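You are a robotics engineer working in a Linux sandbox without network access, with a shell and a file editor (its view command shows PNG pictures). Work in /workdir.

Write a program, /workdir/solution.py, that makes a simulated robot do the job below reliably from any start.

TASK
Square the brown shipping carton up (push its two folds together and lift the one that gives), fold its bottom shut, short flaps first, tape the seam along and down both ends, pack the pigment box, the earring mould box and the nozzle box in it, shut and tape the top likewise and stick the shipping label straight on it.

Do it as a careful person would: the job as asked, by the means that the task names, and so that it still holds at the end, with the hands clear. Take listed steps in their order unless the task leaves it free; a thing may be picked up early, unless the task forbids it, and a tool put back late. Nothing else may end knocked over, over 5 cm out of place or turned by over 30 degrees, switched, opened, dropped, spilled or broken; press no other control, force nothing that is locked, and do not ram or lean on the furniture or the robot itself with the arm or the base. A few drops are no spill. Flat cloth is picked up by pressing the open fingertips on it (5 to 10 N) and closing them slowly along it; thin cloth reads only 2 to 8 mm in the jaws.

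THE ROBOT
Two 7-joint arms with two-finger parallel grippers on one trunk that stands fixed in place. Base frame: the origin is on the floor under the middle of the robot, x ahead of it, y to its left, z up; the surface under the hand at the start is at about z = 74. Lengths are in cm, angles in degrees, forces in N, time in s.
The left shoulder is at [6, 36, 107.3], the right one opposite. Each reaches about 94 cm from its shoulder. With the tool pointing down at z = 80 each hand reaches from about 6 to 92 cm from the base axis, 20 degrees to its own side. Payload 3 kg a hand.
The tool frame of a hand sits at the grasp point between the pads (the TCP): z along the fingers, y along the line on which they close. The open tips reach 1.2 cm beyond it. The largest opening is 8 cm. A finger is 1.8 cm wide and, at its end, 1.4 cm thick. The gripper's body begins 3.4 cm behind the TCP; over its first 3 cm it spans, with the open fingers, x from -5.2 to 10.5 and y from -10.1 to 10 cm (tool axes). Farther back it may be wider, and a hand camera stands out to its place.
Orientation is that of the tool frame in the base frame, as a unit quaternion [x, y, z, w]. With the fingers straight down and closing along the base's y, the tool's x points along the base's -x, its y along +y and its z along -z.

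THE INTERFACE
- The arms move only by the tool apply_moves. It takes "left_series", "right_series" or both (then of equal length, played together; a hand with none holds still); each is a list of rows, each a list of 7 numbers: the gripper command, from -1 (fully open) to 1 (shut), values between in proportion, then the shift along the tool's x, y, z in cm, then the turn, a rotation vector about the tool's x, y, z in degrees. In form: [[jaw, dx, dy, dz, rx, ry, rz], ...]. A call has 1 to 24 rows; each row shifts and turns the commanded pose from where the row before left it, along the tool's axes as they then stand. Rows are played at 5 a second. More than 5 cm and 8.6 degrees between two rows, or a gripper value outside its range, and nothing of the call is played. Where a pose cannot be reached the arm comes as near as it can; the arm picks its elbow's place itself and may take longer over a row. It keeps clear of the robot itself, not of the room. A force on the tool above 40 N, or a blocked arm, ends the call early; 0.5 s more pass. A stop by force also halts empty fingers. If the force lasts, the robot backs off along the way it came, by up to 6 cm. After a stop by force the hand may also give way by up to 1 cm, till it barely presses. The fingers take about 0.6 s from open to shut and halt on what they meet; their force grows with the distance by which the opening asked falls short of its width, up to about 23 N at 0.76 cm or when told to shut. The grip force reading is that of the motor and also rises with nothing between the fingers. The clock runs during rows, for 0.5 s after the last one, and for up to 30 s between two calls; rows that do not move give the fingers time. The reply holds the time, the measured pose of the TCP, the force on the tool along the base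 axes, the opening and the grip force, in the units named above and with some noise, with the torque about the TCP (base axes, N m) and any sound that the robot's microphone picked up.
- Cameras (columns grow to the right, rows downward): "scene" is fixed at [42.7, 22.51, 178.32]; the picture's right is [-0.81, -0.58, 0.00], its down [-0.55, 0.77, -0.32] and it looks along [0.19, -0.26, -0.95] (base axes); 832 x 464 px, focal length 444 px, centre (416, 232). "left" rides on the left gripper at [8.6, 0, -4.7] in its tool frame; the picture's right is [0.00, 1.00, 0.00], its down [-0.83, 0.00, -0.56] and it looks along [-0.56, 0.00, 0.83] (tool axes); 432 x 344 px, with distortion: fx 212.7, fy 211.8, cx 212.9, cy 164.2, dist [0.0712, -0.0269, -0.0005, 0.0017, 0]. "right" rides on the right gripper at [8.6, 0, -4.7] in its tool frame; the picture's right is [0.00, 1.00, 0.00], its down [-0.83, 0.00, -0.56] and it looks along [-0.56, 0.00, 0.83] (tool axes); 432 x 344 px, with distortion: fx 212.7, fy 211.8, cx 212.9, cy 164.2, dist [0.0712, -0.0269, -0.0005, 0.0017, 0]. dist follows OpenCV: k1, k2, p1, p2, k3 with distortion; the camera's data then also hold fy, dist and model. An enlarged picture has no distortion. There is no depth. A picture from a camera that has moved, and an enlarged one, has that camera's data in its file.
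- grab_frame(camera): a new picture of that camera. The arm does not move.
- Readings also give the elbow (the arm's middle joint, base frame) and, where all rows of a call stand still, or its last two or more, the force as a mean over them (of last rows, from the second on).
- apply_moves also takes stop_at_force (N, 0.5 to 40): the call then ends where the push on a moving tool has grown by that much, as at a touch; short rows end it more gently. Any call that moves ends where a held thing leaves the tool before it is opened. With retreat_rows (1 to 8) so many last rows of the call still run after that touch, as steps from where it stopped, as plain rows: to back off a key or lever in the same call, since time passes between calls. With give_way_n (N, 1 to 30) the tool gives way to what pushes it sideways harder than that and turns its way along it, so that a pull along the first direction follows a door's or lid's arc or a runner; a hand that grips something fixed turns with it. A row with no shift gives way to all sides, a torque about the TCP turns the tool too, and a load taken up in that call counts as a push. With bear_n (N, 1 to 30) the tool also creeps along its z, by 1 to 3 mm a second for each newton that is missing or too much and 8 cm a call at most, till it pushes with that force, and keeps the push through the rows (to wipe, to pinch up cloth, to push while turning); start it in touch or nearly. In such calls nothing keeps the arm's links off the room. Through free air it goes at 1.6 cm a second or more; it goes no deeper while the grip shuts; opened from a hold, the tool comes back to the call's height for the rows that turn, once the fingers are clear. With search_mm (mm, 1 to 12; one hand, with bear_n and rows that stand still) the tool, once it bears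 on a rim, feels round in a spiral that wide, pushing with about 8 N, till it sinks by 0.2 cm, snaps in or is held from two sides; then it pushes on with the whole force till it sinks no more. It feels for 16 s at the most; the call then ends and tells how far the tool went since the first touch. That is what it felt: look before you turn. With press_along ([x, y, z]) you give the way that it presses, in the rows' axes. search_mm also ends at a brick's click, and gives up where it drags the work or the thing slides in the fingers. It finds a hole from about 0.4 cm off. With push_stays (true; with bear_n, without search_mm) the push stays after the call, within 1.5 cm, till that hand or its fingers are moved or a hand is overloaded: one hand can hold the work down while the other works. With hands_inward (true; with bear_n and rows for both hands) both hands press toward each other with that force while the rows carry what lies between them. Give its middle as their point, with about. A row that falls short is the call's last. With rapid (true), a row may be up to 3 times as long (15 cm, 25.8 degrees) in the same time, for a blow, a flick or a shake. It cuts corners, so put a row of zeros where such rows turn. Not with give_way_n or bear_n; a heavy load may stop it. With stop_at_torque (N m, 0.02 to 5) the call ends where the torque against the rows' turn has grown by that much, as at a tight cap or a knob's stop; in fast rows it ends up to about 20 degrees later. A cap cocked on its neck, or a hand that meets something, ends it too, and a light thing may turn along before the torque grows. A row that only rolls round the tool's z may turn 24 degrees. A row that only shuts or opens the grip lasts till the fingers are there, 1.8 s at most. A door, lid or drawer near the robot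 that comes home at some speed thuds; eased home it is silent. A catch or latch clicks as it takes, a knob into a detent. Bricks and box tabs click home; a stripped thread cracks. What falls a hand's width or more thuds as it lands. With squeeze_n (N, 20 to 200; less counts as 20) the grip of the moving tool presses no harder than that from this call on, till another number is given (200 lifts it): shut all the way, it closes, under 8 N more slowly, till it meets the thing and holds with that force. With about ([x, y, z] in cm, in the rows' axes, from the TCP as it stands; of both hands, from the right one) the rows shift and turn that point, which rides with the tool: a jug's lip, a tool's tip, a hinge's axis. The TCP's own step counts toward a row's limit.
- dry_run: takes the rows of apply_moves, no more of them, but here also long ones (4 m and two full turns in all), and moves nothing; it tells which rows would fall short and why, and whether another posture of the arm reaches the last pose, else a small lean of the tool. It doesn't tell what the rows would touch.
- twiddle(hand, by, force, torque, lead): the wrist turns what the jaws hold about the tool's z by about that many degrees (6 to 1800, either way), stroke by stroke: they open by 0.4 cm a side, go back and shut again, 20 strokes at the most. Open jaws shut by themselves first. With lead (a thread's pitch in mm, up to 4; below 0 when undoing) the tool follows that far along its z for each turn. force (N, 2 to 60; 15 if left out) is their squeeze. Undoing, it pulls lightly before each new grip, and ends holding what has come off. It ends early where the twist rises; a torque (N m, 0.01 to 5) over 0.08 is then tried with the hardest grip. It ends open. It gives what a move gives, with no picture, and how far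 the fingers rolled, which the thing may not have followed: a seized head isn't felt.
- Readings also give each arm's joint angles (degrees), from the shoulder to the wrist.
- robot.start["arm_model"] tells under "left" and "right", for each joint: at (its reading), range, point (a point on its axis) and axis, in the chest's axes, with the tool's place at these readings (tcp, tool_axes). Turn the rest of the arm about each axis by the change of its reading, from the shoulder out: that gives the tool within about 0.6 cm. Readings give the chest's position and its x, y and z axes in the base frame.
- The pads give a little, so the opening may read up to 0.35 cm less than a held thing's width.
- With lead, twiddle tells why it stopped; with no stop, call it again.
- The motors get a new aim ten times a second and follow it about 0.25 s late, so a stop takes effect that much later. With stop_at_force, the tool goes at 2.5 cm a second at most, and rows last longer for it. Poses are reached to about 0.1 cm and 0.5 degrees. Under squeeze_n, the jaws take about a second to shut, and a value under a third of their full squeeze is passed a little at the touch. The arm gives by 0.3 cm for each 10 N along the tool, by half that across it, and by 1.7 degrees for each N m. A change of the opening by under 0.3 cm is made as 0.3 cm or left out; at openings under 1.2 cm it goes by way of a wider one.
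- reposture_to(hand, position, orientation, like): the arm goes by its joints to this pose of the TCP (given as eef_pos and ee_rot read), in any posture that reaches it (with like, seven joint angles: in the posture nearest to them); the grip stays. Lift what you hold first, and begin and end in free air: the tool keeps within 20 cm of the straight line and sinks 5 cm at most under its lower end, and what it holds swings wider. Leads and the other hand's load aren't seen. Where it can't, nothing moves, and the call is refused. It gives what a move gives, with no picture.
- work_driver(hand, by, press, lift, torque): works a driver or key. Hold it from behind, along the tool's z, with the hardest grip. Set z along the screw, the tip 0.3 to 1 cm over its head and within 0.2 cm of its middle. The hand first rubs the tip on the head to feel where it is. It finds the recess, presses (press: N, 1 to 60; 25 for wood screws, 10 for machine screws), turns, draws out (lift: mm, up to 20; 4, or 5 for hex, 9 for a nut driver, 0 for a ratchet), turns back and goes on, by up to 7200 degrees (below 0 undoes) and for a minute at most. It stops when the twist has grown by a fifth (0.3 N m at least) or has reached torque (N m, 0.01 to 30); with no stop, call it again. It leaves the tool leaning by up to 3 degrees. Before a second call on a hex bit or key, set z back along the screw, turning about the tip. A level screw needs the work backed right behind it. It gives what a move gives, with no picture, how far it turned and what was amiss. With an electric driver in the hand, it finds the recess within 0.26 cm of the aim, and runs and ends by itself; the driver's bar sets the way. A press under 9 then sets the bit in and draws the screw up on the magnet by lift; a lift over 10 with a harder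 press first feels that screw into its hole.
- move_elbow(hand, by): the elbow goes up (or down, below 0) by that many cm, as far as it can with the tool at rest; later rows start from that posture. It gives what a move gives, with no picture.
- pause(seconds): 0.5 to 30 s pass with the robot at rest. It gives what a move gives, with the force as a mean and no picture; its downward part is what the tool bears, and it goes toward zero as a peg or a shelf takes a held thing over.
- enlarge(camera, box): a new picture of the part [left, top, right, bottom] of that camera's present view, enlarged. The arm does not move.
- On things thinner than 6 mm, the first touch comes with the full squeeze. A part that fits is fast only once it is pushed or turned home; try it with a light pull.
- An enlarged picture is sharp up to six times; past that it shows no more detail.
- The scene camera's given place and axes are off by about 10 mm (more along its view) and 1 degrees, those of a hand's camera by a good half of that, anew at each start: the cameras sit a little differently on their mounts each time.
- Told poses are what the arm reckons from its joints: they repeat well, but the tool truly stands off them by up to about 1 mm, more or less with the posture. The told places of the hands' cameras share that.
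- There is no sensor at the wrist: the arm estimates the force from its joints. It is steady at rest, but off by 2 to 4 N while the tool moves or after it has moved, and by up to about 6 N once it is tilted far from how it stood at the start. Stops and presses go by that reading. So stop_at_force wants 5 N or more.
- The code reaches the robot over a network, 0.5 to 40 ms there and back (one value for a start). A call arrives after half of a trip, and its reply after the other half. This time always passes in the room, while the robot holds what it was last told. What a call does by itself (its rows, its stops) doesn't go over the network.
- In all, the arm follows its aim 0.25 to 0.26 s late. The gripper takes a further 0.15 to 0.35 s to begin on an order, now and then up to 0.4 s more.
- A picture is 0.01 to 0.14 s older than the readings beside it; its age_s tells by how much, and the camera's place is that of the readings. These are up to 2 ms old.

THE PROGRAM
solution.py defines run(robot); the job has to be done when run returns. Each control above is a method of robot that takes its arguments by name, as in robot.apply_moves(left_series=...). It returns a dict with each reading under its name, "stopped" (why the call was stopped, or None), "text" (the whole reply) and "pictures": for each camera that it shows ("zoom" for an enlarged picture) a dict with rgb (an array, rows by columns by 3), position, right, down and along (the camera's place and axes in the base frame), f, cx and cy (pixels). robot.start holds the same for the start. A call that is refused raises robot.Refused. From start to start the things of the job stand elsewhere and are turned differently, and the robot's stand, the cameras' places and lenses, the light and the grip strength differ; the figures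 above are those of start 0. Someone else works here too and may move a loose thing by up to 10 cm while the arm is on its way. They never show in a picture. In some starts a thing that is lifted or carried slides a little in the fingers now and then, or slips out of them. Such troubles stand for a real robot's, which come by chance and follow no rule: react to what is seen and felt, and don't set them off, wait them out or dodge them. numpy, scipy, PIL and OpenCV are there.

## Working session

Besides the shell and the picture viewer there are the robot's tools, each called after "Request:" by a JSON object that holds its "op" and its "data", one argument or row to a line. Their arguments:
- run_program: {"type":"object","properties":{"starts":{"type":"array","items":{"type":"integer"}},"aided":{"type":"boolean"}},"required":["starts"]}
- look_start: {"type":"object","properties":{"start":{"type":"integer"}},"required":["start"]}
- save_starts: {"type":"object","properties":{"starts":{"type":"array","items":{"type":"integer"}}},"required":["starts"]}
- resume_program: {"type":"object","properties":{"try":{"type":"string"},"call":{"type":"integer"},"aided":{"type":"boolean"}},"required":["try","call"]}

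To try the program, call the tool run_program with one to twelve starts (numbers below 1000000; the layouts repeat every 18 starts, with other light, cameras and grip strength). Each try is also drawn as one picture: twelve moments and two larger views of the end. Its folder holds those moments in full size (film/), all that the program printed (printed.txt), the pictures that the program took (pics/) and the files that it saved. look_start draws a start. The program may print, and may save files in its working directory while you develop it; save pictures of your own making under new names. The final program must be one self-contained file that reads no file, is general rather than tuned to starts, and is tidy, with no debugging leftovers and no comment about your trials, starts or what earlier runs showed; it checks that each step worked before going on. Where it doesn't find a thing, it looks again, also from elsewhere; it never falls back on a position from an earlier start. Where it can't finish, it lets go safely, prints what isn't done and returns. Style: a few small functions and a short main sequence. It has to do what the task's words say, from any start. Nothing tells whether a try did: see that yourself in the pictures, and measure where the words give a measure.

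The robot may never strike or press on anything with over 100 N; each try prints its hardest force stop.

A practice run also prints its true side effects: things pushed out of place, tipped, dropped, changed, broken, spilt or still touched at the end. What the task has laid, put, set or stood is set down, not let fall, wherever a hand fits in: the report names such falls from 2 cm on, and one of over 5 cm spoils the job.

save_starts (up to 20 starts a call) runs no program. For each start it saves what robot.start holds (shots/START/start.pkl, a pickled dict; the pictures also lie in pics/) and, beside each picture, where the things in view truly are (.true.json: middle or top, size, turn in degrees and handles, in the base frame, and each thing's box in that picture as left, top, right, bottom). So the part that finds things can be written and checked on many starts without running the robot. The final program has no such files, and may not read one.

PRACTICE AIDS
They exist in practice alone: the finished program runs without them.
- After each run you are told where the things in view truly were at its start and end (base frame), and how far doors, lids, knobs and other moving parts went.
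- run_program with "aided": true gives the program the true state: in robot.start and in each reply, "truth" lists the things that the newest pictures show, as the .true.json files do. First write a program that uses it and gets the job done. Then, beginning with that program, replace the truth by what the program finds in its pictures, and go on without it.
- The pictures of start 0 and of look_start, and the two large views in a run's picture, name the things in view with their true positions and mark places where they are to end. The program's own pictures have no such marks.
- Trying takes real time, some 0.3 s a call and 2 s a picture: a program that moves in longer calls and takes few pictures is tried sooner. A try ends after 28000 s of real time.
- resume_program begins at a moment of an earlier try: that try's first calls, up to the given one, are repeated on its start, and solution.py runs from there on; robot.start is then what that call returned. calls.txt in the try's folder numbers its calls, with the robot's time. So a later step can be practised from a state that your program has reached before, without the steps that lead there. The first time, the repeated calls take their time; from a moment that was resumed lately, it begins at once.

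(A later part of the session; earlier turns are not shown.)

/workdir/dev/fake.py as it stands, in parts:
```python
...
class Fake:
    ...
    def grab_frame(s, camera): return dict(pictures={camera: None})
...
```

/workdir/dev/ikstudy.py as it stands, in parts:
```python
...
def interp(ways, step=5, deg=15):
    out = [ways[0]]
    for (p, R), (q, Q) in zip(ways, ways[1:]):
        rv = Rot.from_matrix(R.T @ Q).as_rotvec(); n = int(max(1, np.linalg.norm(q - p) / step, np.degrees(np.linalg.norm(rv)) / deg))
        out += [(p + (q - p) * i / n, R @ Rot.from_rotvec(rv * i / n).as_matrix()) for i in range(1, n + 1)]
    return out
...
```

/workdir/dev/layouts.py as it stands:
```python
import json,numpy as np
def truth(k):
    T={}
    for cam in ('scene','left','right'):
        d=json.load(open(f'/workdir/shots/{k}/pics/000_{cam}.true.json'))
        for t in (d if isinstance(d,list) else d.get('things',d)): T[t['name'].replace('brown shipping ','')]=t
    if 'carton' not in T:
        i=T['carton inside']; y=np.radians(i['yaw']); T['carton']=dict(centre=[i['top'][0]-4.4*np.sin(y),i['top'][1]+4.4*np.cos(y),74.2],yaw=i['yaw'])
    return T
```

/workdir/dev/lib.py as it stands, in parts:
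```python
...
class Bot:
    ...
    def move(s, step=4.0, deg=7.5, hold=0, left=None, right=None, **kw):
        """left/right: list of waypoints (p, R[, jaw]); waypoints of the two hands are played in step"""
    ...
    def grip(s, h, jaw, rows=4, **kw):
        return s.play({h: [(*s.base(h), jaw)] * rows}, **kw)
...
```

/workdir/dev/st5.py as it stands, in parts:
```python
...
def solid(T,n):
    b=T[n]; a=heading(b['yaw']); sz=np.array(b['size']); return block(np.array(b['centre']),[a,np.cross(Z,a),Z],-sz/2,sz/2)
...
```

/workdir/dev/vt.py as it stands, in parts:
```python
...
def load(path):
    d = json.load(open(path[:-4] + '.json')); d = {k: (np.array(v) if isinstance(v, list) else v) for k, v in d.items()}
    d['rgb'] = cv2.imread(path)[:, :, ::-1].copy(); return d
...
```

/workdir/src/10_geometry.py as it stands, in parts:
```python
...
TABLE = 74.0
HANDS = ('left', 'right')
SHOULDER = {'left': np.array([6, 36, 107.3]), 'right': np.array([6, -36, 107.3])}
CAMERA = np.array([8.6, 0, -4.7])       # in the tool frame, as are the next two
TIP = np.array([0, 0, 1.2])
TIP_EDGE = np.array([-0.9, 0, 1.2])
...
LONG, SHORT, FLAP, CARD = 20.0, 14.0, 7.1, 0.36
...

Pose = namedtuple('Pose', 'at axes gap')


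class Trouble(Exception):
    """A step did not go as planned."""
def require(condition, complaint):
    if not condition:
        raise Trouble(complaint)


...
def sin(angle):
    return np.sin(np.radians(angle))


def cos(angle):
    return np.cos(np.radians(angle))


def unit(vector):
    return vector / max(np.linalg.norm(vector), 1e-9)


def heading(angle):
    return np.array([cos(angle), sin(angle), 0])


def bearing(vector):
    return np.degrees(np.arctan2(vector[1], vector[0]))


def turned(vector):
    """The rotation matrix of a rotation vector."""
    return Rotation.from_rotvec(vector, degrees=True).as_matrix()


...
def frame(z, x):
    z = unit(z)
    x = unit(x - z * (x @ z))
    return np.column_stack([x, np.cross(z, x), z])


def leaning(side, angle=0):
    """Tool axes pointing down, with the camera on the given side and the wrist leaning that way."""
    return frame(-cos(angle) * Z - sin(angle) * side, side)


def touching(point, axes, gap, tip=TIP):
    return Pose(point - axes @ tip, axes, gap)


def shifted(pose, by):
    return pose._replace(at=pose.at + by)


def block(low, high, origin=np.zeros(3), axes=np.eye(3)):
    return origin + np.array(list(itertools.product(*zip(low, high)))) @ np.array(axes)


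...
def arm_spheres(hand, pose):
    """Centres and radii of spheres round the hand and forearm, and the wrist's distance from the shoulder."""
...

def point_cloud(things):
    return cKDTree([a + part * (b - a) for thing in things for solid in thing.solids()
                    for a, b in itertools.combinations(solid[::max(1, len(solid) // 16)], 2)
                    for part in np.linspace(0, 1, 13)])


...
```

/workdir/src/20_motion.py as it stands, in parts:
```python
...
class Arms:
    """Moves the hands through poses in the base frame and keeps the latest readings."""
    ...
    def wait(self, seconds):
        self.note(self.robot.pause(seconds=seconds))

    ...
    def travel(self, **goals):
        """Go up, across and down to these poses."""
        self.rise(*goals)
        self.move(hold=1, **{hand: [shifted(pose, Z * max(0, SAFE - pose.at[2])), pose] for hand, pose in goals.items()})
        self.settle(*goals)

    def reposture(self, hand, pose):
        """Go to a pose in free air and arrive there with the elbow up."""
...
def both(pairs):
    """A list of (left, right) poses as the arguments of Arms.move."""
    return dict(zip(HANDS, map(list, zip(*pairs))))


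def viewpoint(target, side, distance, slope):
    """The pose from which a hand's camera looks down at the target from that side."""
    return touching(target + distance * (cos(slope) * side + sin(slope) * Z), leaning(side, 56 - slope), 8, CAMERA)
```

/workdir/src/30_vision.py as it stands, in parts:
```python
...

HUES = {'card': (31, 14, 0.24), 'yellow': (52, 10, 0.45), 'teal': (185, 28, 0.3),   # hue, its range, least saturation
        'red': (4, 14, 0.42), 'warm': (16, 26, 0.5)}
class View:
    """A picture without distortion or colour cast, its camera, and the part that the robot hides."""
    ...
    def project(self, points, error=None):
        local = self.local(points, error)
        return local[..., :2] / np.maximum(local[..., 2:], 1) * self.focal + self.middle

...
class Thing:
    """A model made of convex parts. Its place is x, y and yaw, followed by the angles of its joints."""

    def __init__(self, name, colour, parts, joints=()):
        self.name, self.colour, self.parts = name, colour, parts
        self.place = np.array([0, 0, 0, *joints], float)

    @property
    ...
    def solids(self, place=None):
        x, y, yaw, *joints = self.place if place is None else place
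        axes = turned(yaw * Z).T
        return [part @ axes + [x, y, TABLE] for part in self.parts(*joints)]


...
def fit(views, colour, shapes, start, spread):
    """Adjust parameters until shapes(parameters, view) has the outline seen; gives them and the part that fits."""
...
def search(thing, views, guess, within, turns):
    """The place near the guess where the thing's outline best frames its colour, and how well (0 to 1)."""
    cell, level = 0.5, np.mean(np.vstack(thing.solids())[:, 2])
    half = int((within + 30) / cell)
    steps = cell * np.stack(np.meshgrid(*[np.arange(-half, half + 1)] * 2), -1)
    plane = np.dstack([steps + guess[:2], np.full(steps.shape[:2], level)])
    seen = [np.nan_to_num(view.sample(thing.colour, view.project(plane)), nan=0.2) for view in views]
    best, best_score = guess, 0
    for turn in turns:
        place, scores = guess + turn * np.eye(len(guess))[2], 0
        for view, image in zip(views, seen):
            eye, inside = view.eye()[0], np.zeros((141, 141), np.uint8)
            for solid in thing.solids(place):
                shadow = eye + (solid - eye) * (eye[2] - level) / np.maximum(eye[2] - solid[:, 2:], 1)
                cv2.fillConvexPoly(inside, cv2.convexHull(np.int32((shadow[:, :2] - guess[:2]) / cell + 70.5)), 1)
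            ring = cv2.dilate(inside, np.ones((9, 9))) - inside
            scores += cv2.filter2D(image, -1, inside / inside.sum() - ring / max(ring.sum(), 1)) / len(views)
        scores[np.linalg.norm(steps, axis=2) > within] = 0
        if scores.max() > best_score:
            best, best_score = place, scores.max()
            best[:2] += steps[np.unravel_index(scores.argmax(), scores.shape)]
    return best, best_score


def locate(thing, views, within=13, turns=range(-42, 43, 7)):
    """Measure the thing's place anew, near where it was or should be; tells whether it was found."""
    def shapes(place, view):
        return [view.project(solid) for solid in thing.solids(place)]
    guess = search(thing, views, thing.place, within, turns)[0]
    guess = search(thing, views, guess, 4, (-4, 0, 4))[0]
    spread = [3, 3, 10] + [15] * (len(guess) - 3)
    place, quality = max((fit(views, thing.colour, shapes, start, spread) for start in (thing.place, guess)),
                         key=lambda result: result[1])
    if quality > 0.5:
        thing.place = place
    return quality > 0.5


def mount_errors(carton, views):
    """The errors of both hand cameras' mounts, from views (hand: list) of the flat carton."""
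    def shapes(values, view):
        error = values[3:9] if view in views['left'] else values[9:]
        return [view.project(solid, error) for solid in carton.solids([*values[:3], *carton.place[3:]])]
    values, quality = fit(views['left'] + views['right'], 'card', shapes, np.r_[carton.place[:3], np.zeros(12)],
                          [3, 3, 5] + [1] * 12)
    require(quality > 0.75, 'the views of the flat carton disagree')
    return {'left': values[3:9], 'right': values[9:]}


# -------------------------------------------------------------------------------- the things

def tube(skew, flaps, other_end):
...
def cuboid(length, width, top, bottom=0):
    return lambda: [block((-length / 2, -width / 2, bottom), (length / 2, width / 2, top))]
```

```bash
cd /workdir; grep -h -A3 "^def edge" dev/*.py | head -5; sed -n '/^def run/,$p' runs/053_start0/solution.py; echo ----; sed -n '/^def run/,$p' runs/052_start0/solution.py; echo ----;  sed -n '/^def run/,$p' runs/029_start0/solution.py; echo; python3 dev/layouts.py 2>&1 | head -30; cat dev/st5.py | head -40
```

```text
def edge(hinge, inward, a):
    return hinge + (FLAP * sind(a) - CARD / 2 * cosd(a)) * inward + (FLAP * cosd(a) + CARD / 2 * sind(a) * (1 + sind(a) ** 2)) * Z
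def drag(b, hinge, inward, R, gap, back, to=90):
    j = jaw_for(gap)
def run(robot):
    b = Bot(robot); T = b.truth
    W, t, s = carton_true(b, -1); t, s = -t, -s; print(W, t, s)
    for sg in (1, -1):
        fold_short2(b, W + 9.95 * Z + sg * 10 * t, -sg * t, frame(-Z, x=s)); b.move(right=([45, -45, 110], DOWN))
        W, _, _ = carton_true(b, -1)
    close_long(b, W, t, s, 10.3, -60)
    b.move(left=([45, 50, 110], DOWN), right=([45, -45, 110], DOWN))
    W, t, s = carton_true(b, -1); t, s = -t, -s; angles(b)
    g, a = np.array(T['red tape gun']['centre']), heading(T['red tape gun']['yaw'])
    b.grip('right', 0, squeeze_n=200); take_gun(b, g, a); held = gun_true(b)
    b.move(right=gun_pose(held, W + 28 * Z - 5 * t, t, 15), deg=5, hold=2); held = gun_true(b)
    tape_seam(b, W, t, s, 10.75, held); put_gun(b, held, g, a); pic = b.shot(); look_at(b, 'scene', W + 10 * Z, 70)
----
def run(robot):
    b = Bot(robot); T = b.truth
    W, t, s = carton_true(b, -1); t, s = -t, -s; print(W, t, s)
    b.move(left=([45, 50, 110], DOWN), right=([55, -35, 105], DOWN)); b.shot()
    for h, name, near, ds, zs, sg in (('right', 'pigment box', 316, -2.3, (9, 7.2, 6.6), -1), ('left', 'nozzle box', 5, -2.3, (9, 7.8), -1)):
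        take_box(b, h, T[name], pitch=0, deep=.65, near=near); sync(b)
        R = frame(-Z, x=sg * t); P = W - sg * 2.8 * t + ds * s
        b.move(**{h: [(P + 28 * Z, R), (P + 15 * Z, R)]}, hold=1)
        for z in zs:
            b.move(**{h: (P + z * Z, R)}, step=1, hold=2); b.show(z, [h]); angles(b)
        b.grip(h, jaw_for(5.5)); b.move(**{h: (P + 26 * Z, R)}, step=2); b.shot(h); print(T[name])
        b.move(**{h: ([45, 50 if h == 'left' else -45, 110], DOWN)})
        W, _, _ = carton_true(b, -1)
    for sg in (1, -1):
        fold_short2(b, W + 9.9 * Z + sg * 10 * t, -sg * t, frame(-Z, x=s)); b.move(right=([45, -45, 110], DOWN))
        W, _, _ = carton_true(b, -1)
    close_long(b, W, t, s, 10.3, -60)
----
def run(robot):
    b = Bot(robot); T = b.truth
    c = np.array([59.3, -1.7, 74.0]); u = heading(-77); v = np.cross(Z, u)
    W = c + 9 * u; t = heading(50); s = np.cross(t, Z)
    tip_over(b, c + 12.1 * u + 9.5 * Z, u, W + 2.14 * X + 12.05 * Z, -Y, 10.36, 55, 145, TABLE + 17)
    b.tag('park'); b.move(left=([40, 32, 110], DOWN))
    swing(b, W, X, W, s, 24.1)
    b.tag('short')
    rim = W + 17.1 * Z
    fold(b, rim + 10 * t, -t, frame(-Z, x=-s), 130, 1.5)

from lib import *
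from layouts import truth
import itertools
sind=lambda a: np.sin(np.radians(a)); cosd=lambda a: np.cos(np.radians(a))
SH=dict(left=np.array([6,36,107.3]),right=np.array([6,-36,107.3]))
def block(o,A,lo,hi): return o+np.array(list(itertools.product(*zip(lo,hi))))@np.asarray(A)
def dist(P,B):
    E=B[[4,2,1]]-B[0]; q=np.clip((P-B[0])@E.T/(E*E).sum(1),0,1); return np.linalg.norm(B[0]+q@E-P,axis=1)
BALLS=np.array([(0,y,z,2.6) for y in (-7.8,-4,0,4,7.8) for z in (-5.8,-8.5)]+[(9,0,-6.9,2.6),(5,0,-8.5,1.5),(-4,0,-6.4,2.3)]+[(0,0,z,5.2) for z in (-14,-19,-24)])
def arm(h,p,R,gap):
    B=np.vstack([BALLS,[(0,sg*(gap/2+.7),z,.9) for sg in (1,-1) for z in (.3,-2)]]); P=p+B[:,:3]@R.T
    w=p-20.7*R[:,2]; d=SH[h]-w; w=w+8.8*unit(d-R[:,2]*(d@R[:,2])); d=SH[h]-w; L=np.linalg.norm(d)
    a=np.degrees(np.arccos(np.clip((L*L+39.3**2-32.7**2)/(2*L*39.3),-1,1))); f=unit(d)*cosd(a)+unit(Z-unit(d)*(unit(d)@Z))*sind(a)
    return np.vstack([P,[w+k*f for k in (0,8,16,24,32)]]),np.r_[B[:,3],[6]*5],L
def carton(W,t,fl=-53):
    s=np.cross(Z,t); out=[block(W,[t,s,Z],(-10.4,-7.4,0),(10.4,7.4,10.3))]
    for sg in (1,-1):
        out.append(block(W+sg*10*t+9.95*Z,[sg*t,s,Z],(0,-7,0),(.4,7,7)))
        up=cosd(fl)*Z-sind(fl)*sg*s; out.append(block(W+sg*7*s+10.3*Z,[t,up,np.cross(t,up)],(-10,0,-.3),(10,7,.3)))
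    return out
NAMES=('pigment box','earring mould box','nozzle box')
def solid(T,n):
    b=T[n]; a=heading(b['yaw']); sz=np.array(b['size']); return block(np.array(b['centre']),[a,np.cross(Z,a),Z],-sz/2,sz/2)
def options(T,n,W,t):
    obs=carton(W,t)+[solid(T,m) for m in NAMES[NAMES.index(n)+1:]]
    g=T['red tape gun']; a=heading(g['yaw']); A=[a,np.cross(Z,a),Z]; gc=np.array(g['centre'])
    obs+=[block(gc,A,(-2,-4.8,-2.9),(9,6.3,2.9)),block(gc,A,(9,-6.4,-2.9),(15.4,-1,2.9)),block(gc,A,(-15.4,-2.9,-2.9),(-2,-.8,1.5))]
    b=T[n]; L,w,hh=b['size']; out=[]
    for h in SH:
        for sg in (1,-1):
            for pitch in (22,0,-22):
                x=sg*heading(b['yaw']); R=frame(-Z*cosd(pitch)-x*sind(pitch),x=x)
                p=np.array(b['centre'])+(L/2-1.5)*x*np.sign(pitch)+(hh/2-.8)*Z-1.2*R[:,2]
                cl=99
                for dz in (0,4,8):
                    P,r,reach=arm(h,p+dz*Z,R,w+1.6); cl=min(cl,min((dist(P,B)-r).min() for B in obs))
                if arm(h,p,R,w)[2]<71 and arm(h,W+8*Z,DOWN,4)[2]<67: out.append((round(cl,1),h[0],sg,pitch))
    return sorted(out,reverse=True)
if __name__=='__main__':
  for k in range(18):
```

```bash
cd /workdir/dev; cat layouts.py | head -20; cat > lay2.py <<'E'
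from layouts import truth
import numpy as np
for k in range(18):
    T = truth(k); c = T['carton' if 'carton' in T else 'brown shipping carton']; a = np.radians(c['yaw']); F = np.array(c['centre'][:2]) + 7 * np.array([np.cos(a), np.sin(a)])
    f = lambda n: '(%3.0f,%3.0f)%4.0f' % (*T[n]['centre'][:2], T[n]['yaw']) if n in T else '      ?      '
    print('%2d F(%3.0f,%3.0f)%4.0f' % (k, *F, c['yaw']), 'P', f('pigment box'), 'E', f('earring mould box'), 'N', f('nozzle box'), 'G', f('red tape gun'), 'L', f('shipping label'))
E
python3 lay2.py
```

```text
import json,numpy as np
def truth(k):
    T={}
    for cam in ('scene','left','right'):
        d=json.load(open(f'/workdir/shots/{k}/pics/000_{cam}.true.json'))
        for t in (d if isinstance(d,list) else d.get('things',d)): T[t['name'].replace('brown shipping ','')]=t
    if 'carton' not in T:
        i=T['carton inside']; y=np.radians(i['yaw']); T['carton']=dict(centre=[i['top'][0]-4.4*np.sin(y),i['top'][1]+4.4*np.cos(y),74.2],yaw=i['yaw'])
    return T
 0 F( 61, -9) -77 P ( 82,-18) 136 E ( 80,-34)-104 N ( 77,  1)-175 G ( 64, 21)   4 L ( 67, 41)-118
 1 F( 38,-24) -73 P ( 61,-16) -90 E ( 62,-28)-140 N ( 57, -7)-175 G ( 44, 12)  -4 L ( 39, 33) -78
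 2 F( 52,-14)-101 P ( 74,-24)  79 E ( 62,-43) 155 N ( 73, -9) 115 G ( 61, 18)  -5 L ( 57, 35)-102
 3 F( 64,-30) -89 P ( 70, -4) -62 E ( 83,-19)-104 N ( 81, -4) 135 G ( 69, 11)  -7 L ( 67, 28) -86
 4 F( 60,-22) -77 P ( 83,-12)  79 E ( 85,-32)  -9 N ( 79, -2)-169 G ( 68, 18)  -4 L ( 67, 38) -64
 5 F( 63,-23) -76 P ( 81,-18)  82 E ( 82,-32) -84 N ( 86, -9) -23 G ( 74, 11)  -7 L ( 68, 28) -77
 6 F( 66,-31)-100 P ( 93,-17) 113 E ( 83,-48) 158 N ( 89,-31)  94 G ( 80,  5)   4 L ( 73, 26) -77
 7 F( 56,-13)-101 P ( 76,-23)-108 E ( 78,  4)  92 N ( 71,  7)  94 G ( 60, 19)   1 L ( 53, 37) -53
 8 F( 57,-20) -75 P ( 78,-14) 167 E ( 79,-26)  27 N ( 77, -5)  70 G ( 62, 11)   4 L ( 55, 28) -58
 9 F( 56,-22)-102 P ( 77,-18) 151 E ( 81, -6)-179 N ( 68,  1) 156 G ( 63, 15)   0 L ( 50, 32) -83
10 F( 56,-36) -55 P ( 59, -9) 148 E ( 75,-19)  60 N ( 72, -4) 155 G ( 57, 11)  -2 L ( 58, 28) -94
11 F( 56,-18) -97 P ( 77,-22) -69 E ( 76,-34)-130 N ( 79, -3) -31 G ( 62, 16)   8 L ( 67, 37)-117
12 F( 52,-18) -86 P ( 78,-12) 134 E ( 72,-26)  59 N ( 76,  0)  14 G ( 60, 15)  -8 L ( 59, 32)-102
13 F( 57,-27) -66 P ( 79,-19) -82 E ( 79,-44)-103 N ( 68, -1) -71 G ( 64, 13)  -2 L ( 60, 28) -71
14 F( 61,-28)-108 P ( 83,-34)  45 E ( 78,-49) 125 N ( 86,-12) -35 G ( 69,  7)  11 L ( 71, 24) -67
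15 F( 51,-10)-112 P ( 74, -8)  24 E ( 70,-24) -65 N ( 75,  4) -57 G ( 65, 18)  -4 L ( 51, 39) -87
16 F( 59,-27) -96 P ( 82,-12) -19 E ( 80,-43)-178 N ( 78,-31)  72 G ( 66,  7)   3 L ( 70, 27) -52
17 F( 45, -4) -83 P ( 69, -4)-138 E ( 68,-20) 143 N ( 64, 10) 170 G ( 59, 26)  -5 L ( 49, 42) -94
```

```bash
cd /workdir
cd src; python3 - <<'E'
import re
p='10_geometry.py'; s=open(p).read()
s=s[:s.index('def point_cloud')]+'''def point_cloud(solids):
    return cKDTree(np.vstack([np.linspace(a, b, 13) for solid in solids
                              for a, b in itertools.combinations(solid[::max(1, len(solid) // 16)], 2)]))


def margin(cloud, **poses):
    """The least room that these poses (hand=list) leave to the cloud and to the limit of the arm's reach."""
    least = np.inf
    for hand in poses:
        for pose in poses[hand]:
            centres, radii, stretch = arm_spheres(hand, pose)
            least = min(least, 71.2 - stretch, np.min(cloud.query(centres)[0] - radii))
    return least


def choose(options, room, enough=1.0):
    """The first option that has enough room, or else the roomiest."""
    return max(options, key=lambda option: min(room(option), enough))
'''
open(p,'w').write(s)
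p='30_vision.py'; s=open(p).read()
s=s.replace("'card': (31, 14, 0.24), 'yellow': (52, 10, 0.45)","'card': (32, 11, 0.24), 'yellow': (48, 11, 0.4)")
a=s.index('def locate'); b=s.index('def mount_errors')
s=s[:a]+'''def locate(thing, views, expected=None, within=13, turns=range(-42, 43, 7)):
    """Measure the thing's place anew, near where it was or is expected; tells whether it was found."""
    def shapes(place, view):
        return [view.project(solid) for solid in thing.solids(place)]
    starts = [thing.place] if expected is None else [expected, thing.place]
    starts += [search(thing, views, search(thing, views, start, within, turns), 4, (-4, 0, 4)) for start in starts]
    spread = [3, 3, 10] + [15] * (len(thing.place) - 3)
    place, quality = max((fit(views, thing.colour, shapes, start, spread) for start in starts), key=lambda pair: pair[1])
    if quality > 0.5:
        thing.place = place
    return quality > 0.5


'''+s[b:]
a=s.index('def mount_errors'); b=s.index('# ----',a)
s=s[:a]+'''def mount_errors(carton, views):
    """The error of each camera's mount, from views (camera: list) of the flat carton."""
    first = {view: 3 + 6 * number for number, camera in enumerate(views) for view in views[camera]}

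    def shapes(values, view):
        return [view.project(solid, values[first[view]:][:6]) for solid in carton.solids([*values[:3], *carton.place[3:]])]
    values, quality = fit(first, 'card', shapes, np.r_[carton.place[:3], np.zeros(18)], [3, 3, 5] + [1] * 12 + [2] * 6)
    require(quality > 0.85, 'the views of the flat carton disagree')
    carton.place[:3] = values[:3]
    return dict(zip(views, values[3:].reshape(3, 6)))


'''+s[b:]
s=s.replace("best frames its colour, and how well (0 to 1).","best frames its colour.").replace("    return best, best_score\n","    return best\n")
s=s.replace('''    def __init__(self, name, colour, parts, joints=()):
        self.name, self.colour, self.parts = name, colour, parts
        self.place = np.array([0, 0, 0, *joints], float)
''','''    def __init__(self, name, colour, parts, *angles):
        self.name, self.colour, self.parts = name, colour, parts
        self.place = np.array([58, 0, *angles], float)
''')
open(p,'w').write(s)
E
cat > 40_bench.py <<'E'


class Bench:
    """The arms, the things on the table and the ways to look at them."""

    def __init__(self, robot):
        self.robot, self.arms = robot, Arms(robot)
        self.errors = {camera: np.zeros(6) for camera in CAMERAS}
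        self.gun = Thing('tape gun', 'warm', tape_gun, 0)
        self.carton = Thing('carton', 'card', lying_carton, -90, 2)
        self.feeder = Thing('label feeder', 'dark', cuboid(11.8, 10.5, 7.5), 0)
        self.label = Thing('label', 'white', cuboid(9.5, 6, 7.55, 7.45), 0)
        self.boxes = [Thing(name, colour, cuboid(*size), 0) for name, (colour, size) in BOXES.items()]
        self.first_middle = None

    def obstacles(self, *solids, but=None):
        """A point cloud of these solids and of the small things on the table."""
        things = [thing for thing in (self.gun, self.feeder, *self.boxes) if thing is not but]
        nose = block((8, -6.4, 0), (15.4, -1, 5.8), self.gun.at, self.gun.axes)
        return point_cloud([nose, *solids, *(solid for thing in things for solid in thing.solids())])

    def view(self, camera, thing):
        """A new picture without the arms, and without the gun unless that is looked for."""
        reply = self.robot.grab_frame(camera=camera)
        hidden = [] if thing is self.gun else [([self.gun.solids()[1].mean(0)], [6.5])]
        for hand in HANDS:
            pose, elbow = self.arms.pose(hand), self.arms.readings[hand + '_elbow']
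            centres, radii, _ = arm_spheres(hand, pose)
            hidden.append((centres[:-5], radii[:-5]))
            if camera != hand:
                hidden += [(np.linspace(elbow, end, 6), [8] * 6) for end in (centres[-5], SHOULDER[hand])]
        return View(reply['pictures'][camera], self.errors[camera], [np.concatenate(part) for part in zip(*hidden)])

    def look(self, thing, *cameras, **limits):
        return locate(thing, [self.view(camera, thing) for camera in cameras], **limits)

    def confirm(self, thing, *cameras):
        """Measure the thing once more from close by, before it is touched."""
        before = thing.place[:3].copy()
        if not self.look(thing, *cameras):
            self.find(thing)
            raise Trouble(f'the {thing.name} was out of sight')
        require(np.all(abs(thing.place[:3] - before) < [1.5, 1.5, 10]), f'the {thing.name} has moved')

    def park(self, *hands):
        self.arms.travel(**{hand: Pose(np.array([32, 52 * SIDE[hand], 108]), leaning(-X), 8) for hand in hands})

    def lookout(self, hand, target, turn=0):
        """Go to the steepest view of the target within reach, turned that far from the shoulder's side."""
        side, cloud = bearing(SHOULDER[hand] - target), self.obstacles()
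        options = [viewpoint(target, heading(side + part * turn), distance, slope)
                   for part, distance, slope in ((1, 37, 58), (1, 40, 51), (0.7, 43, 45), (0.5, 48, 38))]
        self.arms.travel(**{hand: choose(options, lambda pose: margin(cloud, **{hand: [pose]}), 2)})

    def find(self, thing, within=55):
        """Search the table for the thing, with one camera after the other."""
        for camera in ('scene', 'right', 'left'):
            self.park(*HANDS)
            if camera in HANDS:
                self.lookout(camera, thing.at)
            if self.look(thing, camera, within=within, turns=range(-88, 89, 8)):
                return
        raise Trouble(f'the {thing.name} is not to be seen')

    def stand_back(self, *hands):
        """Take the hands to where they see the carton from its sides."""
        middle = self.carton.at + 10 * Z
        poses = {hand: viewpoint(middle, unit(np.array([46 - middle[0], 30 * SIDE[hand], 0])), 42, 45) for hand in hands}
        self.arms.travel(**poses)
        for hand in hands:
            self.arms.reposture(hand, poses[hand])

    def watch(self, **flaps):
        """Measure the carton, whose flaps may now stand at these angles; gives the angles seen."""
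        expected = self.carton.place.copy()
        expected[[FLAPS[name] for name in flaps]] = list(flaps.values())
        self.stand_back(*HANDS)
        if not self.look(self.carton, *CAMERAS, expected=expected):
            self.carton.place = expected
            self.find(self.carton, 25)
        return [self.carton.place[FLAPS[name]] for name in flaps]
E
cat > 50_steps.py <<'E'


# ------------------------------------------------------------------------ setting the carton up

def survey(bench):
    """Find everything and calibrate the cameras on the flat carton."""
    carton, views = bench.carton, {}
    bench.find(bench.gun)
    bench.find(carton)
    for hand in HANDS:
        views[hand] = []
        for turn in (-60, 0, 60):
            bench.lookout(hand, carton.at + SHORT / 2 * carton.axes[0], turn)
            views[hand].append(bench.view(hand, carton))
        bench.park(hand)
    require(locate(carton, views['left'] + views['right']), 'the hands do not see the carton')
    bench.errors = mount_errors(carton, {**views, 'scene': [bench.view('scene', carton)]})
    bench.first_middle = carton.at + SHORT / 2 * carton.axes[0]
    for thing in (bench.gun, bench.feeder, *bench.boxes):
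        bench.find(thing)


def folds(carton, skew, shift, slack=0.0):
    """The left fingertips behind the fold that stays down and the right ones astride the fold that rises."""
    along, ahead, _ = carton.axes
    middle = carton.at + shift * np.clip((skew - 25) / 30, 0, 1) * along
    push = np.interp(skew, [8, 15, 30, 50], [0.7, 0.6, 0.3, 0.25]) - slack
    tilt = np.interp(skew, [15, 25, 52, 62], [6, 3, 3, 13])
    height = np.interp(skew, [15, 25], [0.19, 0.35]) + 1.8 * sin(tilt)

    def wall(level):
        return ((level - CARD) * cos(skew) - CARD) / sin(max(skew, 1))
    by_tip = push + np.interp(skew, [45, 55], [0, 1]) * wall(height)
    by_body = wall(height + 5.9 * cos(tilt) + 4.3 * sin(tilt)) + 5.9 * sin(tilt) - 4.3 * cos(tilt) + 0.1 - slack
    left = middle + (min(by_tip, by_body) - LONG / 2) * along + height * Z
    rise = CARD + SHORT * sin(skew) + np.interp(skew, [15, 40, 70, 85, 100, 130], [0, 0.1, 0.1, -0.1, -0.1, 0.25])
    right = middle + (LONG / 2 + SHORT * cos(skew) - push) * along + rise * Z
    fork = turned(np.interp(skew, [60, 78], [15, 0]) * ahead) @ leaning(-ahead)
    return touching(left, leaning(-along, tilt), 5.5, TIP_EDGE), touching(right, fork, 3, TIP - 1.5 * Y)


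def square_up(bench):
    """Push the folds together, lift the one that gives and bend it past square, so that it stays."""
    arms, carton, cloud = bench.arms, bench.carton, bench.obstacles()
    along, skew = carton.axes[0], carton.place[3] if carton.place[3] > 8 else 2

    def room(shift):
        taken = clamp(carton.at + shift * along + 9.5 * Z, along, LONG / 2 + 1.5, TIPPING[0])
        return margin(cloud, **both([taken] + [folds(carton, angle, shift) for angle in (50, 65, 100)]))
    shift = choose((12, 10, 8, 6, 4, 2, 0), room) if skew < 25 else 0
    arms.travel(**{hand: shifted(pose, 9 * Z) for hand, pose in zip(HANDS, folds(carton, skew, shift, 1.9))})
    bench.confirm(carton, *CAMERAS)
    arms.move(2, **both([folds(carton, skew, shift, 1.9)]))
    arms.move(0.5, 1, **both(folds(carton, skew, shift, slack) for slack in (1.7, 0)))
    arms.move(0.4, 1, **both(folds(carton, angle, shift) for angle in (skew, 8, 15) if angle >= skew))
    arms.move(1.2, 1, **both(folds(carton, angle, shift) for angle in range(20, 101, 5) if angle >= skew))
    arms.move(3, left=[shifted(arms.aim['left'], up * Z - back * along) for back, up in ((4, 5), (7, 18))])
    arms.move(1.2, right=[folds(carton, angle, shift)[1] for angle in range(105, 136, 5)])
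    arms.move(right=shifted(arms.aim['right'], -0.25 * Z))
    arms.wait(6)
    arms.move(1.5, right=[shifted(folds(carton, angle, shift)[1], Z * np.interp(angle, [90, 115, 130], [1.1, 0.3, 0.05]))
                          for angle in range(135, 89, -5)])
    carton.place[:2] += shift * along[:2]
    require(abs(bench.watch(skew=89)[0] - 90) < 7, 'the carton is not square')


def clamp(middle, across, half, roll, lean=None):
    """Both hands' fingertips on opposite walls, rolled about the line between them."""
    way, lean = cos(roll) * np.cross(Z, across) - sin(roll) * Z, 14 * sin(roll) if lean is None else lean
    return [touching(middle - (half + 0.9 * abs(sin(lean))) * inward, frame(cos(lean) * inward + sin(lean) * way, way), 5.5)
            for inward in (across, -across)]


def flip(arms, half, start, end):
    """Clamp the carton, lift it, roll it and set it down; start and end are (middle, across, roll)."""
    def at(part, slack=-0.45, height=None):
        middle, across, roll = (first + part * (last - first) for first, last in zip(start, end))
        middle = middle if height is None else np.array([*middle[:2], TABLE + height])
        return clamp(middle, unit(across), half + slack, roll)
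    arms.move(**both([at(0, 1.5)]))
    arms.move(0.6, 2, **both([at(0)]))
    arms.move(2, **both([at(part, height=18) for part in np.linspace(0, 1, 31)] + [at(1, height=end[0][2] - TABLE + 1.5)]))
    arms.move(0.6, 2, **both([at(1)]))
    arms.move(0.4, **both([at(1, 0.5)]))
    arms.move(**both([at(1, 2), at(1, 4, 26)]))


def work_place(bench):
    """Where and how turned the carton is to stand: clear of the other things and handy for both arms."""
    def facing(spot):
        return min(35, bearing(spot - SHOULDER['right']) + 0.9 * (60 - spot[0]))

    def room(spot):
        far, left = heading(facing(spot)), heading(facing(spot) + 90)
        pairs = [clamp(spot + 2.14 * X + 12 * Z, -Y, LONG / 2 + 2, TIPPING[1]), clamp(spot + 11.4 * Z, -left, SHORT / 2 + 2, 90),
                 clamp(spot + 6.2 * Z, -left, SHORT / 2 + 2, 270), spreaders(spot + 17 * Z, left, 0, 10, 1)]
        return min(cloud.query(spot + 2 * Z)[0] - 13, margin(cloud, **both(pairs)),
                   margin(cloud, left=[touching(spot + 25 * Z - 5 * far, leaning(unit(left - far), 15), 7)]))
    cloud = bench.obstacles()
    spots = [bench.first_middle + [dx, dy, 0] for dx in range(-3, 8) for dy in range(-14, 15, 2)]
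    spot = choose(sorted(spots, key=lambda spot: np.linalg.norm(spot[:2] - [59, -16])), room, 1.5)
    return np.array([*spot[:2], facing(spot)])


def stand_on_top_flaps(bench):
    arms, carton, goal = bench.arms, bench.carton, np.array([*work_place(bench)[:2], TABLE])
    arms.move(**both([clamp(carton.at + 26 * Z, carton.axes[0], LONG / 2 + 6, TIPPING[0], -45)]))
    bench.confirm(carton, *CAMERAS)
    middle, along = carton.at + 9.5 * Z + 4.75 * cos(carton.place[3]) * 2 * carton.axes[0], carton.axes[0]
    arms.move(**both([clamp(middle + 8 * Z, along, LONG / 2 + 3, TIPPING[0])]))
    flip(arms, LONG / 2 + CARD, (middle, along, TIPPING[0]), (goal + 2.14 * X + 12.05 * Z, -Y, TIPPING[1]))
    carton.parts, carton.place = carton_on_flaps, np.array([*goal[:2], 90, 90, 0, 0, 0, 0])
    bench.watch()


def rim(carton):
    """The middle between the hinges of the upper long flaps."""
    return carton.at + (17.15 if carton.parts is carton_on_flaps else 10.28) * Z


def bring(bench, goal):
    """Take the carton by an upright flap and slide it to the goal (x, y, yaw)."""
    arms, carton = bench.arms, bench.carton

    def pinch(part, gap, up=0.0):
        x, y, yaw = carton.place[:3] + part * (goal - carton.place[:3])
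        out, far = heading(yaw - 90) if carton.parts is carton_on_flaps else -heading(yaw), heading(yaw)
        reach = (LONG if abs(out @ far) > 0.5 else SHORT) / 2 + CARD / 2
        return Pose(np.array([x, y, rim(carton)[2] + 5.3 + up]) + reach * out, leaning(np.cross(out, Z)), gap)
    arms.travel(right=pinch(0, 4, 8))
    bench.confirm(carton, *CAMERAS)
    arms.move(right=pinch(0, 4))
    require(arms.grip('right', 0, squeeze_n=20) > 0.08, 'the flap is not in the fingers')
    arms.move(1.5, 2, right=[pinch(part, 0, 0.3) for part in np.linspace(0, 1, 12)] + [pinch(1, 0)])
    arms.grip('right', 4)
    carton.place[:3] = goal
    bench.watch()
    require(np.all(abs(carton.place[:3] - goal) < [2, 2, 8]), 'the carton did not come along')


def bring_to_work_place(bench):
    bring(bench, work_place(bench))


def turn_over(bench):
    arms, carton, half = bench.arms, bench.carton, SHORT / 2 + CARD
    far, left, _ = carton.axes
    arms.travel(**{hand: Pose(carton.at + 33 * Z + 22 * SIDE[hand] * left, leaning(-far), 5.5) for hand in HANDS})
    arms.move(**both([clamp(carton.at + 26 * Z, -left, half + 8, 150, 45), clamp(carton.at + 22 * Z, -left, half + 3, 90, 20)]))
    bench.confirm(carton, *CAMERAS)
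    flip(arms, half, (carton.at + 11.4 * Z, -carton.axes[1], 90), (carton.at + 6.2 * Z, -carton.axes[1], 270))
    carton.parts, carton.place[4:] = carton_on_bottom, 0
    bench.watch()


# ------------------------------------------------------------------------------ folding flaps

def spreaders(top, left, angle, radius=5.2, back=0.0):
    """Both hands' fingertips on the inner faces of the long flaps, opened outward by the angle."""
    return [touching(top + (SHORT / 2 + radius * sin(angle) - back) * out + radius * cos(angle) * Z, leaning(out, 12), 0,
                     TIP + 0.9 * X) for out in (left, -left)]


def spread_long_flaps(bench):
    """Bend the long flaps outward, out of the way of the hands."""
    arms, carton = bench.arms, bench.carton
    arms.travel(**dict(zip(HANDS, spreaders(rim(carton), carton.axes[1], 0, 15, -3))))
    bench.confirm(carton, *CAMERAS)
    top, left = rim(carton), carton.axes[1]
    arms.move(3, **both(spreaders(top, left, 0, radius, 1) for radius in (10, 5.2)))
    arms.move(1, **both(spreaders(top, left, angle) for angle in (*range(0, 91, 10), 95)))
    arms.wait(3)
    arms.move(2, **both(spreaders(top, left, angle, back=0.5) for angle in (75, 60, 45, 30, 15)))
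    require(max(bench.watch(left=-53, right=-53)) < -35, 'the long flaps did not stay out')


def fold_short_flap(bench, name):
    """Draw the flap over by its free edge and crease it."""
    arms, carton = bench.arms, bench.carton

    def on_edge(angle, up):
        inward = carton.axes[0] * (1 if name == 'near' else -1)
        across = FLAP * sin(angle) - CARD / 2 * cos(angle) - 0.3 - 0.1 * sin(angle) - LONG / 2
        height = (FLAP - 0.1) * cos(angle) + CARD / 2 * sin(angle) * (1 + sin(angle) ** 2) - 0.33
        return touching(rim(carton) + across * inward + (height + up) * Z, leaning(carton.axes[1]), 0)
    arms.travel(right=on_edge(0, 6))
    bench.confirm(carton, *CAMERAS)
    start = carton.place[FLAPS[name]]
    start = start if abs(start) > 8 else 0
    arms.move(right=on_edge(start, 0.8))
    arms.move(0.4, 1, right=on_edge(start, -0.15))
    angles = [*np.arange(start + 4, 25, 4), *(angle for angle in (30, 36, 42, 50, 60, 70, 80, 90) if angle > start)]
    arms.move(1.3, right=[on_edge(angle, np.interp(angle, [10, 60], [-0.2, 0])) for angle in angles]
              + [on_edge(62, -5.35)])
    arms.wait(5)
    arms.move(2, right=[on_edge(90, 0.3), on_edge(75, 0.5), on_edge(60, 1)])
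    require(bench.watch(**{name: 65})[0] > 45, f'the {name} short flap sprang back')


def fold_long_flaps(bench):
    """Push the long flaps over the short ones, which the right hand holds down at first, and crease them."""
    arms, carton = bench.arms, bench.carton

    def pusher(hand, angle, off=None):
        out = SIDE[hand] * carton.axes[1]
        axes, normal = leaning(out, np.interp(angle, [50, 90], [50, 30])), cos(angle) * out + sin(angle) * Z
        off = np.interp(angle, [60, 90], [-0.2, -0.9]) if off is None else off
        point = rim(carton) + SHORT / 2 * out + 4.8 * (cos(angle) * Z - sin(angle) * out) + 3 * SIDE[hand] * carton.axes[0]
        return touching(point + (CARD + off + 0.9 * abs(axes[:, 0] @ normal)) * normal, axes, 0)

    def way_in(hand):
        start = carton.place[FLAPS[hand]] - 7
        near, out = pusher(hand, start, 1.5), 4 * SIDE[hand] * carton.axes[1]
        return [shifted(near, out + 14 * Z), shifted(near, out), near], np.arange(start, 85, 10)

    def holder(up):
        return touching(rim(carton) + up * Z - 3 * carton.axes[1], leaning(-carton.axes[1], 5), 8)
    arms.travel(left=way_in('left')[0][0], right=holder(12))
    bench.confirm(carton, *CAMERAS)
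    poses, angles = way_in('left')
    arms.move(left=poses[1:], right=holder(7))
    if angles[0] < 20:
        arms.move(0.8, 2, right=holder(-0.8))
        arms.move(1.4, left=[pusher('left', angle) for angle in (*angles[angles < 45], 50)])
    arms.move(right=[holder(12), way_in('right')[0][0]])
    arms.move(1.3, left=[pusher('left', angle) for angle in (*angles[angles > min(50, 2.5 * angles[0] + 200)], 90)])
    poses, angles = way_in('right')
    arms.move(right=poses[1:])
    arms.move(1.4, right=[pusher('right', angle) for angle in (*angles, 90)])
    arms.wait(8)
    arms.move(2, **{hand: [pusher(hand, angle, 0.5) for angle in (80, 60, 40)] + [pusher(hand, 40, 8)] for hand in HANDS})
    carton.place[[FLAPS['far'], FLAPS['near']]] = 75
    require(min(bench.watch(left=50, right=50)) > 42, 'the long flaps sprang back')
E
python3 - <<'E'
p='10_geometry.py'; s=open(p).read()
s=s.replace("""HANDS = ('left', 'right')
""","""HANDS = ('left', 'right')
CAMERAS = (*HANDS, 'scene')
SIDE = {'left': 1, 'right': -1}
""").replace("""
Pose = namedtuple""","""FLAPS = {'skew': 3, 'right': 4, 'far': 5, 'left': 6, 'near': 7}     # where these angles stand in the carton's place
TIPPING = (245, 335)                    # the hands' roll before and after they tip the carton up
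BOXES = {'pigment box': ('yellow', (9, 4.5, 3.5)), 'earring mould box': ('teal', (8.5, 4.8, 3)),
         'nozzle box': ('red', (7, 4, 2.8))}

Pose = namedtuple""")
open(p,'w').write(s)
E
grep -n "def carton_true" -A8 ../dev/*.py | head -14; grep -n "def angles" -A10 ../dev/lib.py ../dev/*.py | head -14; python3 - <<'E'
import pickle
V=pickle.load(open('/workdir/runs/065_start19/views.pkl','rb'))
for t in V[5][3]:
    if 'carton' in t['name'] and ('top flap' in t['name'] or 'inside' in t['name'] or t['name'].endswith('carton') or 'left wall' in t['name']): print({k:v for k,v in t.items() if k not in('box',)})
E
```

```text
../dev/e11.py:1:def carton_true(b):
../dev/e11.py-2-    b.shot(); T = b.truth
../dev/e11.py-3-    c = np.array(T['carton']['centre']); i = np.array(T['carton inside']['top'])
../dev/e11.py-4-    t = heading(T['carton']['yaw']); t *= np.sign(t @ heading(50)); W = i * [1, 1, 0] + TABLE * Z
../dev/e11.py-5-    return W, t, np.cross(t, Z)
../dev/e11.py-6-def drag(b, hinge, inward, R, to=90, hold=0):
../dev/e11.py-7-    def at(a, dz=0):
../dev/e11.py-8-        return hinge + (FLAP * sind(a) - CARD / 2 * cosd(a) - 1.0 * sind(a) ** 4) * inward + (FLAP * cosd(a) + CARD / 2 * sind(a) * (1 + sind(a) ** 2) + dz + 1.2) * Z, R, 1
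../dev/e11.py-9-    b.move(right=[at(0, 5), at(0, .8)]); b.move(right=at(0, -.25), step=.4, hold=2); b.show('edge', ['right']); angles(b)
--
../dev/f1.py:1:def carton_true(b, side=1):
../dev/f1.py-2-    b.shot(); T = b.truth
../dev/f1.py-3-    c = np.array(T['carton']['centre']); i = c + side * 7.18 * np.cross(Z, heading(T['carton']['yaw']))
../dev/f1.py-4-    t = heading(T['carton']['yaw']); t *= np.sign(t @ heading(50)); W = i * [1, 1, 0] + TABLE * Z
../dev/lib.py:120:def angles(b, tag='', shot=False):
../dev/lib.py-121-    if shot: b.shot()
../dev/lib.py-122-    T = {t['name'].replace('brown shipping carton', 'c'): t for t in b.last_truth}
../dev/lib.py-123-    s = ' '.join(f"{''.join(w[0] for w in n.split()[1:]).upper()}={t['now']:.0f}" for n, t in sorted(T.items()) if 'now' in t)
../dev/lib.py-124-    c = T.get('c'); i = T.get('c inside')
../dev/lib.py-125-    print(tag, s, '| c', c and (c['centre'], c['yaw'], c['tilt']), '| in', i and (i['top'], i['yaw']))
--
../dev/lib.py:120:def angles(b, tag='', shot=False):
../dev/lib.py-121-    if shot: b.shot()
../dev/lib.py-122-    T = {t['name'].replace('brown shipping carton', 'c'): t for t in b.last_truth}
../dev/lib.py-123-    s = ' '.join(f"{''.join(w[0] for w in n.split()[1:]).upper()}={t['now']:.0f}" for n, t in sorted(T.items()) if 'now' in t)
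../dev/lib.py-124-    c = T.get('c'); i = T.get('c inside')
../dev/lib.py-125-    print(tag, s, '| c', c and (c['centre'], c['yaw'], c['tilt']), '| in', i and (i['top'], i['yaw']))
{'name': 'brown shipping carton inside', 'top': [31.6, -18.5, 81.3], 'size': [18.8, 12.8], 'yaw': -73.0}
{'name': 'brown shipping carton left wall', 'centre': [35.0, -14.3, 74.8], 'moves': 'turns', 'axis': [-0.95, -0.3, 0.0], 'pivot': [37.1, -21.0, 74.9], 'now': 2.0, 'shut_open': [90.0, 0.0]}
{'name': 'brown shipping carton back top flap', 'centre': [48.3, -27.9, 75.1], 'handles': [[50.9, -27.1, 75.1]], 'moves': 'turns', 'axis': [-0.3, 0.95, 0.0], 'pivot': [44.9, -29.0, 75.1], 'now': 0.0, 'shut_open': [90.0, 0.0]}
{'name': 'brown shipping carton front top flap', 'centre': [44.1, -14.6, 74.2], 'handles': [[46.7, -13.8, 74.2]], 'moves': 'turns', 'axis': [0.3, -0.95, 0.0], 'pivot': [40.7, -15.7, 74.2], 'now': 0.0, 'shut_open': [90.0, 0.0]}
{'name': 'brown shipping carton left top flap', 'centre': [42.8, -11.8, 74.8], 'handles': [[45.4, -11.0, 74.8]], 'moves': 'turns', 'axis': [-0.3, 0.95, -0.03], 'pivot': [39.4, -12.9, 74.8], 'now': 0.0, 'shut_open': [90.0, 0.0]}
```

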